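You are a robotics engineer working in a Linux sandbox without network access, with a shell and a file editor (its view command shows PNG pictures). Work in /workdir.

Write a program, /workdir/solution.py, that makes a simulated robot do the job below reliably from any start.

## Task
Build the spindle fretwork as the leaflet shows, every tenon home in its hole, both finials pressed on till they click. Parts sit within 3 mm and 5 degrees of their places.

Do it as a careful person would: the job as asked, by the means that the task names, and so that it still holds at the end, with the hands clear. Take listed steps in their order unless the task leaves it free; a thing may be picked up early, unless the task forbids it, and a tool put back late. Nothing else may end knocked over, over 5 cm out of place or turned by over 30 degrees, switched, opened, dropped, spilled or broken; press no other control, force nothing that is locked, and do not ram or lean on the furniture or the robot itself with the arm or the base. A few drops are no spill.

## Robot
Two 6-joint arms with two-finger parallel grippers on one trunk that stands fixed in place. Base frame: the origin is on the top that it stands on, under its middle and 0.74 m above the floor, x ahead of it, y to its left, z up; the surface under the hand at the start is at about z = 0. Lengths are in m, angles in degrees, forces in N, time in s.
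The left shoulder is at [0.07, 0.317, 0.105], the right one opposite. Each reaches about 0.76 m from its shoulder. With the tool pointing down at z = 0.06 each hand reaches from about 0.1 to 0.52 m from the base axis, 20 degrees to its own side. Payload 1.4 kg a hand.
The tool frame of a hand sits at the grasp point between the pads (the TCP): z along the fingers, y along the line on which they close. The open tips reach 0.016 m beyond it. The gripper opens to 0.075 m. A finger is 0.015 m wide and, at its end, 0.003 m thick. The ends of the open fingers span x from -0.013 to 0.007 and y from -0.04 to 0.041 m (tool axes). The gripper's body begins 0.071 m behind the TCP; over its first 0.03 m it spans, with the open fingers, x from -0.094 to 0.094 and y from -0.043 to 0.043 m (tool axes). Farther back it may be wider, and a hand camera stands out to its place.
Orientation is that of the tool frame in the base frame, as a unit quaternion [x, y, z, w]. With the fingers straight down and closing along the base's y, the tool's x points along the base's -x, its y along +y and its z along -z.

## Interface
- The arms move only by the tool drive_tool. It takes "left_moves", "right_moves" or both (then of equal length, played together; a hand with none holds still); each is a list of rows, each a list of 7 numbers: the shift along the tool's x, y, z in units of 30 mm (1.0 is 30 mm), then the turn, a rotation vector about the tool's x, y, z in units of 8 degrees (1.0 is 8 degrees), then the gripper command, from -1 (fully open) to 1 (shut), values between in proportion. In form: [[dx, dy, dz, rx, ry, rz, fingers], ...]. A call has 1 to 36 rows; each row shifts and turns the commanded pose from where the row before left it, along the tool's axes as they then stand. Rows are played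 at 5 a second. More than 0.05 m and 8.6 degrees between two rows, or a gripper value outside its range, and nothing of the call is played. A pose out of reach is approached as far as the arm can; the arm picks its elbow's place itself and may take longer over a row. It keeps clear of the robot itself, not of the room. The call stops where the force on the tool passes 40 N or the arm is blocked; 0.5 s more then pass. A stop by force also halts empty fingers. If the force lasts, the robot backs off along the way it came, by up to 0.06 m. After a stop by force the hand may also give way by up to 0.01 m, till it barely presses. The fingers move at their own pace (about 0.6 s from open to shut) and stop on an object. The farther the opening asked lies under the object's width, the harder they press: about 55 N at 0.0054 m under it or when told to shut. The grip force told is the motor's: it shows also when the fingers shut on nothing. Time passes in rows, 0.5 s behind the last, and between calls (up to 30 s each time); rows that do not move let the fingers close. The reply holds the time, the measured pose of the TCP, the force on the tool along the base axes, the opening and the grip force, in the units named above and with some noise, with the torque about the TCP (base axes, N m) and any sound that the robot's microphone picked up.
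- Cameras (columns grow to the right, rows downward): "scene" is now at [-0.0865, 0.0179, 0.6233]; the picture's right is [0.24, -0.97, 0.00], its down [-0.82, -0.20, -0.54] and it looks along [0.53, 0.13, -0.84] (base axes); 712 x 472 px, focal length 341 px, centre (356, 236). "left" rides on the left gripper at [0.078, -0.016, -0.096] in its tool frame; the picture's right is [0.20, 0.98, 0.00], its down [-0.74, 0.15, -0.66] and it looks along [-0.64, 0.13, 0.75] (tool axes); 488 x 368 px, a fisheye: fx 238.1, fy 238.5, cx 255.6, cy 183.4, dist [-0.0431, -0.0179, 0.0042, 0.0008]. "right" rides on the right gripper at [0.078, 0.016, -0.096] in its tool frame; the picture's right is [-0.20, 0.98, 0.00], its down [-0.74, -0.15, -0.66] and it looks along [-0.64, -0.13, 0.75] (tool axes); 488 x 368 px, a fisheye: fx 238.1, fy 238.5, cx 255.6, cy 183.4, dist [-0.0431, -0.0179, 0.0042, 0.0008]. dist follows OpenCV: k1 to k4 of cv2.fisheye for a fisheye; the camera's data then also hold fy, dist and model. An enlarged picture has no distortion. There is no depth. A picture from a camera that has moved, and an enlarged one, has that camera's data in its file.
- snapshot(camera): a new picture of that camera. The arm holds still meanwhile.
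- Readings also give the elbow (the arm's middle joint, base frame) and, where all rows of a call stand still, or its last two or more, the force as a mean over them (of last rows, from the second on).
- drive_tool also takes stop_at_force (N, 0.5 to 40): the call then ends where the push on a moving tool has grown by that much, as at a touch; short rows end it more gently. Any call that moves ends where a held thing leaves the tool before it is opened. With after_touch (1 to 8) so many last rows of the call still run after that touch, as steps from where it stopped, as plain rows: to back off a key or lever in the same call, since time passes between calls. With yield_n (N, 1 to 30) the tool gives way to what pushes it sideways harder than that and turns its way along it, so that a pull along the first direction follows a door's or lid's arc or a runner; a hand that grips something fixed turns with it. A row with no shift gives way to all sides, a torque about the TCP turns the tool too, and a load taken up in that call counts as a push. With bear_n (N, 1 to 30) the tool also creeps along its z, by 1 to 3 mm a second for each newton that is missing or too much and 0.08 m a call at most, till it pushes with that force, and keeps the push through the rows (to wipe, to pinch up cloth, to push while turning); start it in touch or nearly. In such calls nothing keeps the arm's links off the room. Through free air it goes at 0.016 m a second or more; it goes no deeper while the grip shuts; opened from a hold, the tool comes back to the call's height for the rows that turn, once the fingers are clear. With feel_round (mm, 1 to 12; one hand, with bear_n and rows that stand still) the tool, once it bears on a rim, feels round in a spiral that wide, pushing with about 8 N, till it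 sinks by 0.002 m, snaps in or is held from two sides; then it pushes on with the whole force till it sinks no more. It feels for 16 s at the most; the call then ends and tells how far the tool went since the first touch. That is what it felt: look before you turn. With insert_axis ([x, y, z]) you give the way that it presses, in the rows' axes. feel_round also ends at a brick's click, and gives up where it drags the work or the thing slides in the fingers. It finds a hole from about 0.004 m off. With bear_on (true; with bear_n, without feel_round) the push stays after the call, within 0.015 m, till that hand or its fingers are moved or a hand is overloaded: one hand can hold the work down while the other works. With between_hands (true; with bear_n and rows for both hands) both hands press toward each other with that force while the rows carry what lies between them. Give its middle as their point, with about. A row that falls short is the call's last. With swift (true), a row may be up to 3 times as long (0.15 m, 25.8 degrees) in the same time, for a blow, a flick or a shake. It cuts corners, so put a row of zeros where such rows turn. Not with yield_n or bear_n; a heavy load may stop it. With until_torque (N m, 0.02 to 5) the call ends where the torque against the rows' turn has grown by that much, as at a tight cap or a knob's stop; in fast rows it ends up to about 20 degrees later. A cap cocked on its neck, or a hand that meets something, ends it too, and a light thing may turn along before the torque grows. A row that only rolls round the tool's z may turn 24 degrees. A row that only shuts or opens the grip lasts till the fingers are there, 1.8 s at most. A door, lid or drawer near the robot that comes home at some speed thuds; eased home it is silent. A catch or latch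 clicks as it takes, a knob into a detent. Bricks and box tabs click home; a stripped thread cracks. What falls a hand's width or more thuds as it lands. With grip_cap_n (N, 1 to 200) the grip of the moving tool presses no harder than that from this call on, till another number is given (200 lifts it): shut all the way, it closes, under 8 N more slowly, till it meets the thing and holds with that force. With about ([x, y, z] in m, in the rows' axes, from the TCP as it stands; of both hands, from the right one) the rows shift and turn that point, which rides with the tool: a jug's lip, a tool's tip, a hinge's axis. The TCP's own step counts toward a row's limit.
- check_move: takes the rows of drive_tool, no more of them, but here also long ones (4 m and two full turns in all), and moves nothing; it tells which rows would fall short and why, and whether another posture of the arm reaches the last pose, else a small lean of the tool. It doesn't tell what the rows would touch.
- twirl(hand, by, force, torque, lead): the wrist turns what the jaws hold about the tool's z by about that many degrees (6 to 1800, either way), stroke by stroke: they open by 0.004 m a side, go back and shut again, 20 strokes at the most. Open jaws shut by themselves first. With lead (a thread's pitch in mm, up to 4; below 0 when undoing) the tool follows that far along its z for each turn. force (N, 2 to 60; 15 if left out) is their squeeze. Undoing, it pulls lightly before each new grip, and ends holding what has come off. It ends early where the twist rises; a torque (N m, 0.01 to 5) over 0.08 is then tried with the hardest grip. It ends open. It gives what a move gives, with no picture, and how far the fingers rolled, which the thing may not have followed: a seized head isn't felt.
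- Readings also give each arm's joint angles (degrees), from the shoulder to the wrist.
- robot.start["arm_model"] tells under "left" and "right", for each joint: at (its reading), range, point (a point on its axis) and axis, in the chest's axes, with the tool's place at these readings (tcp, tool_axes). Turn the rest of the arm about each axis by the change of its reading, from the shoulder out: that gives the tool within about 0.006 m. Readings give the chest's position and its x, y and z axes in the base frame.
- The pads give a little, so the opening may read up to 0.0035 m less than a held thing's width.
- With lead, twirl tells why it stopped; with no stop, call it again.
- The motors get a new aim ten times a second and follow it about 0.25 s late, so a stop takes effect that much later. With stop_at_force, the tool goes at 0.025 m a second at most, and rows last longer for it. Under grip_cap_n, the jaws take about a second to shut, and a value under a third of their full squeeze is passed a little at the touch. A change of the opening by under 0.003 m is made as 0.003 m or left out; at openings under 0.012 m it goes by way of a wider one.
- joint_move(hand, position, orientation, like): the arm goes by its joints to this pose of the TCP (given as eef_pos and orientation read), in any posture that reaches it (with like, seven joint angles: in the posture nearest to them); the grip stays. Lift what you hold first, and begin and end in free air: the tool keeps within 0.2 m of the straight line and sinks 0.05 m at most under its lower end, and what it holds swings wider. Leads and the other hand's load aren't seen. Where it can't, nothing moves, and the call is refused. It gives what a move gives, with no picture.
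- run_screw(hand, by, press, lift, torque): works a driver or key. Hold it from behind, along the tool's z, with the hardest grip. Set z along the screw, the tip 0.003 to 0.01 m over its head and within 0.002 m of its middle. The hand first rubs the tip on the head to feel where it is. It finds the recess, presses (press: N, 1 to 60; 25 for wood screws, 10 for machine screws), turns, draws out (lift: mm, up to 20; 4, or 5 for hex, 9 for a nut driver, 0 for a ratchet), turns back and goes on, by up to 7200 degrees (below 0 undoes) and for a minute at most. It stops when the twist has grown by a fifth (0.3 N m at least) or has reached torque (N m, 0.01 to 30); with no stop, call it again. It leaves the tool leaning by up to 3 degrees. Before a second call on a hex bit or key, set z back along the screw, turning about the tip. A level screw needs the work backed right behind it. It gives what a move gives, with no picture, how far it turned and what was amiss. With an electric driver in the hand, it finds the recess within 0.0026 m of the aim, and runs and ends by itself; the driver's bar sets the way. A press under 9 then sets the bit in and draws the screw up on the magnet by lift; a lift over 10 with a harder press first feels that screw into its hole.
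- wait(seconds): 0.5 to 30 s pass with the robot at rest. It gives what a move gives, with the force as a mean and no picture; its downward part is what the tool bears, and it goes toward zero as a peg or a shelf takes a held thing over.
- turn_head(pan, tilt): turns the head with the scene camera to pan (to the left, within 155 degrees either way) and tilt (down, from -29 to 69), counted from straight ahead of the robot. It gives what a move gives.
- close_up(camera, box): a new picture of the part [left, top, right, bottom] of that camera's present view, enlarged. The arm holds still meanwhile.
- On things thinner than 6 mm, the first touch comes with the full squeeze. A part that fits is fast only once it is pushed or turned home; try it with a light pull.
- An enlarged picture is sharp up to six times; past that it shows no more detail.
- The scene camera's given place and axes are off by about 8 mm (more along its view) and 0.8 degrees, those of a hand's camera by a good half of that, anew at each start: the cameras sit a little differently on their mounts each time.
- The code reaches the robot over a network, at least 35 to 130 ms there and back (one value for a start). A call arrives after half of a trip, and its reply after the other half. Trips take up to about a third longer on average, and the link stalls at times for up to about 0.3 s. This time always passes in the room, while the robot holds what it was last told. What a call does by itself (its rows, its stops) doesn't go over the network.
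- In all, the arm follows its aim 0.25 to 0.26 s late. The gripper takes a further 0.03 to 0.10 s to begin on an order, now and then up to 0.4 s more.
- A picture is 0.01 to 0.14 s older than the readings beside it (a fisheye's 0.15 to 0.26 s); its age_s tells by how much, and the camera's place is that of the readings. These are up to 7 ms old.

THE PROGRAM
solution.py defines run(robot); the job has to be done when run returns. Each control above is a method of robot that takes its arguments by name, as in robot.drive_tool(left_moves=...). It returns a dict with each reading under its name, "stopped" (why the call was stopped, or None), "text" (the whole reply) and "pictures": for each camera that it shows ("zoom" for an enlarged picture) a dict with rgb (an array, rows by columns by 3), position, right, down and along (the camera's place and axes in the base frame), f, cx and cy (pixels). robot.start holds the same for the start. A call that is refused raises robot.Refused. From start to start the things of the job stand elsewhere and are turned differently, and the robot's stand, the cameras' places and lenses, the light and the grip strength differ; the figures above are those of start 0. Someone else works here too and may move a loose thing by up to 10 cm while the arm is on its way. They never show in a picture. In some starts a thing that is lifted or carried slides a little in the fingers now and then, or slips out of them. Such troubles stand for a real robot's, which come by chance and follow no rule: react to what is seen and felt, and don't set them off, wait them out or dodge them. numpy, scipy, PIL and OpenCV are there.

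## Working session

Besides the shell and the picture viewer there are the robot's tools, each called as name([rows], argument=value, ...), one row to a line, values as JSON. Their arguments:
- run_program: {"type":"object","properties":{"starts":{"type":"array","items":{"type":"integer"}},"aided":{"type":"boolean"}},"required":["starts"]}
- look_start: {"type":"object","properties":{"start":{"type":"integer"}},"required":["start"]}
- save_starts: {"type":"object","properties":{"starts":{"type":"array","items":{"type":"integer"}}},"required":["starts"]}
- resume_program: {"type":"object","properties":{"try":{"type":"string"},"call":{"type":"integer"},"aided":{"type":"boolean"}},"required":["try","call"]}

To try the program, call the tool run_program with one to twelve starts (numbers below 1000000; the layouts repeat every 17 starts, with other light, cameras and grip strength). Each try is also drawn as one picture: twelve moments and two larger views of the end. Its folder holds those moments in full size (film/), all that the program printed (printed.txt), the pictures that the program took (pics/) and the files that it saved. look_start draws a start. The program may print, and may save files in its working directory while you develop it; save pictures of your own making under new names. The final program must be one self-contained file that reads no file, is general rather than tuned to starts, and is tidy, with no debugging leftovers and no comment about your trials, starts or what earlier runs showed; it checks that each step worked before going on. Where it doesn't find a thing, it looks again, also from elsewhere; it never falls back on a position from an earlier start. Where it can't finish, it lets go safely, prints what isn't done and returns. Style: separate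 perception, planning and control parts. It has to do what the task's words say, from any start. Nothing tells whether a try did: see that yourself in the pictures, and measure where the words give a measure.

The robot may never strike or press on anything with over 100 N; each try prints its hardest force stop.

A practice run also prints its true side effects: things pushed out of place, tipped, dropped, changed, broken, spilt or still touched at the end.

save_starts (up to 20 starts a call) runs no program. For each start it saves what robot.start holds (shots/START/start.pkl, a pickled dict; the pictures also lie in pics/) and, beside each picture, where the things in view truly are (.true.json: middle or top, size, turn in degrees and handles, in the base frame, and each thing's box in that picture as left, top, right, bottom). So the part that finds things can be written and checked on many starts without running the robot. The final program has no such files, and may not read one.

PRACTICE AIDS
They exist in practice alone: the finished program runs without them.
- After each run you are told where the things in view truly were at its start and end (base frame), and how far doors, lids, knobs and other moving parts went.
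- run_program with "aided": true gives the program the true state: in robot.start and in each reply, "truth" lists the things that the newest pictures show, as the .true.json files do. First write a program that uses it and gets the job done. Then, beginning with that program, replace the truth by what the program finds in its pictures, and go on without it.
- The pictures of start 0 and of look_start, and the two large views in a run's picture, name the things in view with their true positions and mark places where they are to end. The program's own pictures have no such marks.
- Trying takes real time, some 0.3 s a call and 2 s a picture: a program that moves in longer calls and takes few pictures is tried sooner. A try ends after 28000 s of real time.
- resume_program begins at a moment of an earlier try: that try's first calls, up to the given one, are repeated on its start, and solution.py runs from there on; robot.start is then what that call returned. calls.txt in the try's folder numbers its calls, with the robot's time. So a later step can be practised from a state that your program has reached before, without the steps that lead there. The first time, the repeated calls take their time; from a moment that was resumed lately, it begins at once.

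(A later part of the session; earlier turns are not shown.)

```bash
cd /workdir; wc src/*.py; cat src/a_geometry.py
```

```text
   342   1963  14765 src/a_geometry.py
   121    907   5986 src/b_arm.py
   207   1396  10957 src/c1_align.py
   272   1356  11950 src/c2_belief.py
   153    957   8217 src/c3_eyes.py
   148   1113   8308 src/c4_find.py
   453   3277  23865 src/d_plan.py
   159   1091   8691 src/e_control.py
   180    937   9203 src/f1_survey.py
   187   1226  10602 src/f2_handling.py
   187    879   8484 src/g_job.py
  2409  15102 121028 total
"""Builds the spindle fretwork: posts, spindles, dowels, balls, top rail, finials.

Parts of this file: geometry, arm model, perception, planning, control, the job.
Lengths are in metres and angles in radians unless a name says otherwise.
Poses are 4 x 4 matrices; small changes of pose are (shift, rotation vector).
"""
import collections
import copy
import functools
import itertools

import cv2
import numpy as np
from scipy.spatial import ConvexHull
from scipy.spatial.distance import cdist
from scipy.spatial.transform import Rotation

# ======================================================================================
# Geometry
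# ======================================================================================

MM = 1e-3
DEG = np.pi / 180
UP = np.array([0.0, 0.0, 1.0])
OUTLINE, CREASE, RIM, GREY = range(4)


def unit(v):
    return v / (np.linalg.norm(v, axis=-1, keepdims=True) + 1e-12)


def heading(angle):
    return np.array([np.cos(angle), np.sin(angle), 0.0])


def rot_x(a):
    c, s = np.cos(a), np.sin(a)
    return np.array([[1, 0, 0], [0, c, -s], [0, s, c]])


def rot_y(a):
    c, s = np.cos(a), np.sin(a)
    return np.array([[c, 0, s], [0, 1, 0], [-s, 0, c]])


def rot_z(a):
    c, s = np.cos(a), np.sin(a)
    return np.array([[c, -s, 0], [s, c, 0], [0, 0, 1]])


def rot_exp(w):
    return cv2.Rodrigues(np.array(w, float))[0]


def rot_log(R):
    w = 0.5 * np.array([R[2, 1] - R[1, 2], R[0, 2] - R[2, 0], R[1, 0] - R[0, 1]])
    sine, cosine = np.linalg.norm(w), (np.trace(R) - 1) / 2
    if cosine < -0.9:
        return Rotation.from_matrix(R).as_rotvec()
    return w if sine < 1e-9 else w * np.arctan2(sine, cosine) / sine


def angle_between(a, b):
    return np.arctan2(np.linalg.norm(np.cross(a, b)), np.dot(a, b))


def rot_onto(a, b):
    """The shortest turn that takes direction a to direction b."""
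    axis = np.cross(a, b)
    if np.linalg.norm(axis) < 1e-9:
        axis = np.cross(a, [0.6, 0.8, 0.0]) + np.cross(a, [0.0, 0.0, 0.1])
    return rot_exp(unit(axis) * angle_between(a, b))


def pose(R=None, p=None):
    T = np.eye(4)
    if R is not None:
        T[:3, :3] = R
    if p is not None:
        T[:3, 3] = p
    return T


def inverse(T):
    return pose(T[:3, :3].T, -T[:3, :3].T @ T[:3, 3])


def carry(T, points):
    return np.asarray(points, float) @ T[:3, :3].T + T[:3, 3]


def pose_exp(change):
    return pose(rot_exp(change[3:]), change[:3])


def pose_log(T):
    return np.r_[T[:3, 3], rot_log(T[:3, :3])]


def shifted(T, shift):
    return pose(T[:3, :3], T[:3, 3] + shift)


def blend(A, B, t):
    turn = rot_log(A[:3, :3].T @ B[:3, :3])
    return pose(A[:3, :3] @ rot_exp(t * turn), (1 - t) * A[:3, 3] + t * B[:3, 3])


def stride(a, b):
    """The size of a move between two poses, with turns counted at a hand's length."""
    change = pose_log(inverse(a) @ b)
    return max(np.linalg.norm(change[:3]), 0.25 * np.linalg.norm(change[3:]))


def spread(shift, turn):
    """Covariance of a pose from its deviations in mm and degrees (one or three of each)."""
    return np.diag(np.r_[np.ones(3) * shift * MM, np.ones(3) * turn * DEG] ** 2)


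def respread(cov, T):
    """Covariance of pose F @ T, given that of pose F."""
    R, p = T[:3, :3], T[:3, 3]
    A = np.zeros((6, 6))
    A[:3, :3] = A[3:, 3:] = R.T
    A[:3, 3:] = R.T @ np.cross(np.eye(3), p).T
    return A @ cov @ A.T


class Turned:
    """A solid of revolution about z. The profile (radius, height; mm) runs counter-clockwise."""

    CELL = 0.25 * MM
    BORDER = 25 * MM

    def __init__(self, profile):
        self.profile = np.array(profile, float) * MM
        self.steps = np.diff(self.profile, axis=0)
        self.normals = unit(self.steps[:, ::-1] * [1, -1])
        self.radius = self.profile[:, 0].max()
        self.low, self.high = self.profile[:, 1].min(), self.profile[:, 1].max()
        self.middle = np.array([0, 0, (self.low + self.high) / 2])
        self.reach = np.hypot(self.radius, (self.high - self.low) / 2)
        self.field = self._distance_field()

    def _distance_field(self):
        r, h = np.meshgrid(np.arange(0, self.radius + self.BORDER, self.CELL),
                           np.arange(self.low - self.BORDER, self.high + self.BORDER, self.CELL))
        nearest, inside = np.full(r.shape, np.inf), np.zeros(r.shape, bool)
        for (r0, h0), (dr, dh) in zip(self.profile, self.steps):
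            t = np.clip(((r - r0) * dr + (h - h0) * dh) / (dr * dr + dh * dh), 0, 1)
            nearest = np.minimum(nearest, np.hypot(r - r0 - t * dr, h - h0 - t * dh))
            if dh:
                inside ^= ((h0 > h) != (h0 + dh > h)) & (r < r0 + (h - h0) * dr / dh)
        return np.where(inside, -nearest, nearest)

    def distance(self, points):
        r = np.hypot(points[..., 0], points[..., 1]) / self.CELL
        h = (points[..., 2] - self.low + self.BORDER) / self.CELL
        col = np.clip(np.rint(r), 0, self.field.shape[1] - 1)
        row = np.clip(np.rint(h), 0, self.field.shape[0] - 1)
        return self.field[row.astype(int), col.astype(int)] + 0.8 * self.CELL * np.hypot(r - col, h - row)

    def hides(self, eye, points, margin):
        """Which points have their line of sight to the eye cut by this solid, grown by margin."""
        ray, size = eye - points, self.radius + max(margin, 0)
        a = (ray[:, :2] ** 2).sum(1) + 1e-12
        mid = -(ray[:, :2] * points[:, :2]).sum(1) / a
        half = np.sqrt(np.maximum(mid ** 2 - ((points[:, :2] ** 2).sum(1) - size ** 2) / a, 0))
        ends = (np.array([self.low - margin, self.high + margin]) - points[:, 2:]) / (ray[:, 2:] + 1e-12)
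        first = np.maximum(np.maximum(mid - half, ends.min(1)), 2 * max(margin, 0) / np.linalg.norm(ray, axis=1))
        last = np.minimum(np.minimum(mid + half, ends.max(1)), 1)
        hit = last > first
        t = first[hit, None] + (last - first)[hit, None] * np.linspace(0.02, 0.98, 20)
        hit[hit] = self.distance(points[hit, None] + t[..., None] * ray[hit, None]).min(1, initial=1) < margin
        return hit

    def contour(self, eye, step):
        """Edge points seen from the eye: (points, tangents, outward directions, kinds)."""
        away, bearing = max(np.hypot(eye[0], eye[1]), 1e-6), np.arctan2(eye[1], eye[0])
        count, ring = len(self.steps), np.allclose(self.profile[0], self.profile[-1])
        pieces = []

        def spin(rh, angles):
            return np.c_[rh[..., 0] * np.cos(angles), rh[..., 0] * np.sin(angles), rh[..., 1] + 0 * angles]

        for i, (start, run, normal) in enumerate(zip(self.profile, self.steps, self.normals)):
            if normal[0] > 0.05:
                cosine = (normal @ start - normal[1] * eye[2]) / (normal[0] * away)
                n = max(1, round(np.linalg.norm(run) / step))
                for side in (-1, 1) if abs(cosine) < 0.97 else ():
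                    angles = np.full(n, bearing + side * np.arccos(cosine))
                    along = start + run * ((np.arange(n) + 0.5) / n)[:, None]
                    pieces.append((spin(along, angles), spin(run, angles), spin(normal, angles), np.full(n, OUTLINE)))
            if i == 0 and not ring:
                continue
            before = self.normals[(i - 1) % count]
            bend = np.arctan2(before[0] * normal[1] - before[1] * normal[0], before @ normal)
            n = max(12, round(2 * np.pi * start[0] / step))
            angles = (np.arange(n) + 0.5) * 2 * np.pi / n
            sight = np.c_[away * np.cos(angles) - start[0], np.full(n, eye[2] - start[1])]
            facing = sight @ np.array([before, normal]).T > 0
            bore = min(before[0], normal[0]) < -0.95
            outline = (facing[:, 0] != facing[:, 1]) & (bend > 0)
            crease = facing.all(1) & (bend > 0) & (bore or bend > 60 * DEG)
            keep = outline | crease
            angles = angles[keep] + bearing
            outward = np.array([-1.0, 0.0]) if bore else before + normal
            kinds = np.where(bore, RIM, np.where(outline[keep], OUTLINE, CREASE))
            pieces.append((spin(start, angles), spin(np.array([1.0, 0.0]), angles + np.pi / 2),
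                           spin(outward, angles), kinds))
        pieces = [np.concatenate(column) for column in zip(*pieces)]
        seen = ~self.hides(eye, pieces[0], -0.3 * MM)
        return [column[seen] for column in pieces]

    def spheres(self):
        """Balls (x, y, z, radius) that stand in for the solid in clearance checks."""
        heights = np.linspace(self.low + 4 * MM, self.high - 4 * MM, max(2, int((self.high - self.low) / (8 * MM))))
        probes = np.c_[np.full(len(heights), self.radius), 0 * heights, heights]
        return np.c_[probes * UP, self.radius - np.maximum(self.distance(probes), 0)]


class Convex:
    """The convex hull of some corners."""

    def __init__(self, corners):
        self.corners = np.array(corners, float)
        self.faces = np.unique(ConvexHull(self.corners).equations.round(7), axis=0)
        self.middle = (self.corners.min(0) + self.corners.max(0)) / 2
        self.reach = np.linalg.norm(self.corners - self.middle, axis=1).max()

    def distance(self, points):
        return (points @ self.faces[:, :3].T + self.faces[:, 3]).max(-1)

    def hides(self, eye, points, margin):
        ray = eye - points
        height = points @ self.faces[:, :3].T + self.faces[:, 3] - margin
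        slope = ray @ self.faces[:, :3].T + 1e-12
        t = -height / slope
        first = np.maximum(np.where(slope < 0, t, 0).max(1), 4 * max(margin, 0) / np.linalg.norm(ray, axis=1))
        return np.minimum(np.where(slope > 0, t, 1).min(1), 1) > first


class Bar(Convex):
    """A block, long in x, with its origin under its middle and a row of holes in its top."""

    def __init__(self, size, holes=(), bore=0.0):
        self.size = np.array(size, float) * MM
        self.half = self.size / 2
        self.holes = np.array([[x * MM, 0, self.size[2]] for x in holes]).reshape(-1, 3)
        self.bore = bore * MM
        super().__init__(np.array(list(itertools.product((-1, 1), (-1, 1), (0, 2)))) * self.half)

    def distance(self, points):
        beyond = np.abs(points - self.middle) - self.half
        return np.linalg.norm(np.maximum(beyond, 0), axis=-1) + np.minimum(beyond.max(-1), 0)

    def contour(self, eye, step):
        axes, sight, pieces = np.eye(3), eye - self.middle, []
        for a, sb, sc in itertools.product(range(3), (-1, 1), (-1, 1)):
            b, c = (a + 1) % 3, (a + 2) % 3
            facing = int(sb * sight[b] > self.half[b]) + int(sc * sight[c] > self.half[c])
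            if facing:
                n = max(4, round(self.size[a] / step / (2 if a == 0 else 1)))
                outward = sb * axes[b] + sc * axes[c]
                along = ((np.arange(n) + 0.5) / n * 2 - 1)[:, None] * axes[a]
                pieces.append((self.middle + (along + outward) * self.half, np.tile(axes[a], (n, 1)),
                               np.tile(outward, (n, 1)), np.full(n, OUTLINE if facing == 1 else CREASE)))
        n = max(12, round(2 * np.pi * self.bore / step))
        spokes = np.array([heading(a) for a in np.arange(n) * 2 * np.pi / n])
        for hole in self.holes if sight[2] > self.half[2] else ():
            pieces.append((hole + self.bore * spokes, np.cross(UP, spokes), -spokes, np.full(n, RIM)))
        return [np.concatenate(column) for column in zip(*pieces)]

    def spheres(self):
        r = self.half[2]
        grid = itertools.product(np.linspace(r - self.half[0], self.half[0] - r, 25), (r - self.half[1], 0, self.half[1] - r))
        return np.array([[x, y, r, r] for x, y in grid])


class Jaws:
    """The outline of both open fingers in the tool's frame, as the hand's camera sees it; corners are those of one (mm)."""

    def __init__(self, corners):
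        self.corners = [np.array(corners) * (1, sign, 1) * MM for sign in (-1, 1)]
        self.middle, self.reach = np.zeros(3), 50 * MM

    def contour(self, eye, step):
        pieces = []
        for corners in self.corners:
            for start, end in zip(corners, corners[1:]):
                n = max(2, round(np.linalg.norm(end - start) / step / (1 if end[2] + start[2] > 0 else 2)))
                points = start + (end - start) * ((np.arange(n) + 0.5) / n)[:, None]
                pieces.append((points, np.tile(unit(end - start), (n, 1)), points - corners.mean(0), np.full(n, GREY)))
        return [np.concatenate(column) for column in zip(*pieces)]


class Cloud:
    """A set of balls (x, y, z, radius)."""

    def __init__(self, balls):
        self.balls = np.asarray(balls, float)
        self.middle = self.balls[:, :3].mean(0)
        self.reach = (np.linalg.norm(self.balls[:, :3] - self.middle, axis=1) + self.balls[:, 3]).max()

    def distance(self, points):
        return (cdist(points, self.balls[:, :3]) - self.balls[:, 3]).min(1)

    def hides(self, eye, points, margin):
        rays, centres = unit(points - eye), self.balls[:, :3] - eye
        along = rays @ centres.T
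        near = (centres ** 2).sum(1) - along ** 2 < (self.balls[:, 3] + margin) ** 2
        return (near & (along > 0) & (along < np.linalg.norm(points - eye, axis=1)[:, None])).any(1)


# The kit. Rods have their origin at the lower shoulder, balls in the middle, finials at the mouth.
TENON = [(0, -19), (3.3, -19), (5, -16), (5, 0)]
TIP = [(4.9, 138), (2.5, 142.8), (0, 142.8)]


def dowel_shape(collar):
    return Turned(TENON + [(8.8, 0), (8.8, 8.2), (6.5, 13.7), (6.5, collar - 6), (9.5, collar - 2), (9.5, collar),
                           (5, collar)] + TIP)


SHAPES = {
    "post": Turned(TENON + [(14, 0), (14, 26), (9, 33.4), (12.4, 50), (12.4, 80), (9, 97), (14, 104.2), (14, 130),
                            (4.7, 130), (4.7, 155), (2.4, 160), (0, 160)]),
    "spindle": Turned(TENON + [(8.6, 0), (8.8, 12.3), (6, 18.3), (11.5, 40), (6, 87.7), (9, 96.6), (7, 103.8), (7, 129),
                               (5, 129)] + TIP),
    "low dowel": dowel_shape(30),
    "high dowel": dowel_shape(72),
    "ball": Turned([(5.3, -11.5), (6.8, -13)] + [(15 * np.cos(a), 15 * np.sin(a)) for a in np.linspace(-60, 60, 11) * DEG]
                   + [(6.8, 13), (5.3, 11.5), (5.3, -11.5)]),
    "finial": Turned([(0, 14), (5.2, 14), (5.2, 1), (6.2, 0), (12, 0), (12, 12.3), (8, 16), (12, 24.4), (9, 33.7), (1.2, 41),
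                      (0, 41)]),
    "bottom rail": Bar((350, 70, 24), range(-150, 151, 50), 5.3),
    "top rail": Bar((350, 40, 18), range(-150, 151, 50), 5.5),
    "rack": Bar((260, 60, 26), (-99, -33, 33, 99), 5.3),
    "fingers": Jaws([(-44.8, 39.2, -28), (-6.9, 37.2, 14.3), (4.4, 37.8, 16.7), (6.4, 39.8, 15), (5.8, 44.9, -11.4),
                     (6.1, 57.3, -42)]),
}
RODS = ("post", "spindle", "low dowel", "high dowel")
```

```bash
cd /workdir; cat src/b_arm.py
```

```text
# ======================================================================================
# The arm's build
# ======================================================================================

SIDES = {"left": 1.0, "right": -1.0}
LOWEST = np.array([-148, -88, 2, -88, -88, -118]) * DEG
HIGHEST = np.array([148, 118, 175, 88, 88, 118]) * DEG
SHOULDER, UPPER_ARM, FOREARM, WRIST, TCP = np.array(
    [(20, 0, 0), (0, 0, 264), (-60, 0, 245), (0, 0, 74), (44, 0, 166.3)]) * MM
JOINTS = [(np.zeros(3), 2), (SHOULDER, 1), (UPPER_ARM, 1), (FOREARM, 1), (WRIST, 0), (np.zeros(3), 2)]
JOINT_STIFFNESS = np.array([300, 300, 300, 5.5, 5.5, 5.5])  # N m per radian
PARKED = {side: np.array([128 * sign, 5, 72, 85, 0, 0]) * DEG for side, sign in SIDES.items()}
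TUCKED = np.array([0, -36, 92, 76, 0, 0]) * DEG
RAISED = np.array([0, 10, 48, 84, 0, 0]) * DEG
AT_WORK = np.array([0, 25, 73, 82, 0, 0]) * DEG
WIDEST_GAP = 75 * MM


def arm_foot(side):
    return np.array([0.06, 0.3 * SIDES[side], 0.105])


def link_poses(side, joints):
    """The frames behind each of the six joints and the tool's frame, for one or many postures."""
    cosines, sines = np.cos(joints), np.sin(joints)
    frames = [pose(p=arm_foot(side))]
    for k, (offset, axis) in enumerate(JOINTS):
        a, b = (axis + 1) % 3, (axis + 2) % 3
        step = np.zeros(cosines.shape[:-1] + (4, 4))
        step[..., axis, axis] = step[..., 3, 3] = 1
        step[..., a, a] = step[..., b, b] = cosines[..., k]
        step[..., a, b], step[..., b, a], step[..., :3, 3] = -sines[..., k], sines[..., k], offset
        frames.append(frames[-1] @ step)
    return frames[1:] + [frames[-1] @ pose(p=TCP)]


def tool_pose(side, joints):
    return link_poses(side, joints)[-1]


def joints_for(side, T):
    """The posture that brings the tool to pose T, or None if that is too far away."""
    wrist = T[:3, 3] - T[:3, :3] @ TCP - arm_foot(side)
    yaw = np.arctan2(wrist[1], wrist[0])
    R = rot_z(-yaw) @ T[:3, :3]
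    swing, pitch = -np.arcsin(np.clip(R[1, 2], -1, 1)), np.arctan2(R[0, 2], R[2, 2])
    pitch += 2 * np.pi if pitch < -np.pi / 2 else 0
    rest = rot_x(-swing) @ rot_y(-pitch) @ R
    out = np.hypot(wrist[0], wrist[1]) - SHOULDER[0] - WRIST[2] * np.sin(pitch)
    high = wrist[2] - WRIST[2] * np.cos(pitch)
    upper, fore = UPPER_ARM[2], np.linalg.norm(FOREARM)
    cosine = (out ** 2 + high ** 2 - upper ** 2 - fore ** 2) / (2 * upper * fore)
    if abs(cosine) > 1:
        return None
    bend = np.arccos(cosine)
    lean = np.arctan2(out, high) - np.arctan2(fore * np.sin(bend), upper + fore * cosine)
    elbow = bend + np.arctan2(-FOREARM[0], FOREARM[2])
    return np.array([yaw, lean, elbow, pitch - lean - elbow, swing, np.arctan2(rest[1, 0], rest[0, 0])])


def joint_room(side, joints):
    """How far (radians) postures stay from the joints' stops, a straight elbow and the arm's own axis."""
    wrist = link_poses(side, joints)[4][..., :2, 3] - arm_foot(side)[:2]
    outward = wrist[..., 0] * np.cos(joints[..., 0]) + wrist[..., 1] * np.sin(joints[..., 0])
    stops = np.minimum(joints - LOWEST, HIGHEST - joints).min(-1)
    return np.minimum(stops, np.minimum((joints[..., 2] - 28 * DEG) / 2, (outward - 0.06) / 0.2))


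def joint_levers(side, joints):
    """The torque on each joint for each component of a force at the TCP and a torque about it."""
    frames = link_poses(side, joints)
    axes = np.array([frame[:3, axis] for frame, (_, axis) in zip(frames, JOINTS)])
    return np.c_[np.cross(axes, frames[-1][:3, 3] - np.array(frames[:6])[:, :3, 3]), axes]


def string_of_balls(start, end, count):
    return np.linspace(start, end, count) * MM


LINK_BALLS = {
    0: string_of_balls((0, 0, -70, 48), (20, 0, 0, 55), 3),
    1: string_of_balls((0, 0, 40, 45), (0, 0, 264, 48), 7),
    2: string_of_balls((-45, 0, 20, 45), (-60, 0, 245, 40), 8),
    3: np.r_[string_of_balls((-35, 0, 35, 36), (-35, 0, 74, 36), 2), string_of_balls((-70, 0, 74, 34), (0, 0, 74, 36), 2)],
}
POLE = Cloud(string_of_balls((0, 0, 0, 50), (0, 0, 600, 45), 16))

# A finger in rows from tip to root: z, least x, greatest x, thickness (mm, tool frame).
FINGER = np.array([(16, -5, 4, 3), (0, -18, 5, 4.5), (-16, -34, 6, 7.5), (-62, -94, 8, 22)], float)


def finger_hulls(gap):
    """Both fingers as convex pieces in the tool's frame."""
    return [Convex([(x * MM, sign * (gap / 2 + y * MM), z * MM)
                    for z, least, most, thick in rows for x in (least, most) for y in (0, thick)])
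            for sign in (-1, 1) for rows in (FINGER[:3], FINGER[2:])]


@functools.lru_cache(maxsize=None)
def hand_balls(side, gap_mm):
    """Balls that stand in for the hand, in the tool's frame; the camera and its stalk come last."""
    balls = []
    for z in (14.5, 9, 3, -4, -12, -21, -31, -42, -54):
        least, most, thick = (np.interp(-z, -FINGER[:, 0], FINGER[:, k]) for k in (1, 2, 3))
        across = np.linspace(least + thick / 2, most - thick / 2, 2 + int((most - least) / max(thick, 8)))
        balls += [(x, sign * (gap_mm + thick) / 2, z, thick / 2) for x in across for sign in (-1, 1)]
    half = max(32, gap_mm / 2 + 14)
    balls += [(x, y, -79, 16) for x in np.linspace(-80, -7, 4) for y in np.linspace(-half, half, 5)]
    balls += [(-44, 0, z, 33) for z in (-105, -130)]
    balls += list(np.linspace((-5, 0, -123, 8), (88, -16 * SIDES[side], -106, 8), 9)) + [(88, -16 * SIDES[side], -106, 18)]
    return np.array(balls) * MM


def arm_balls(side, joints, gap, load=()):
    """Centres (postures by balls by 3) and radii for the whole arm; load holds further balls in the tool's frame."""
    frames = link_poses(side, np.atleast_2d(joints))
    groups = {**LINK_BALLS, 6: np.r_[hand_balls(side, round(gap / MM)), np.reshape(load, (-1, 4))]}
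    centres = [balls[:, :3] @ frames[k][:, :3, :3].transpose(0, 2, 1) + frames[k][:, None, :3, 3] for k, balls in groups.items()]
    return np.concatenate(centres, 1), np.concatenate([balls[:, 3] for balls in groups.values()])
```

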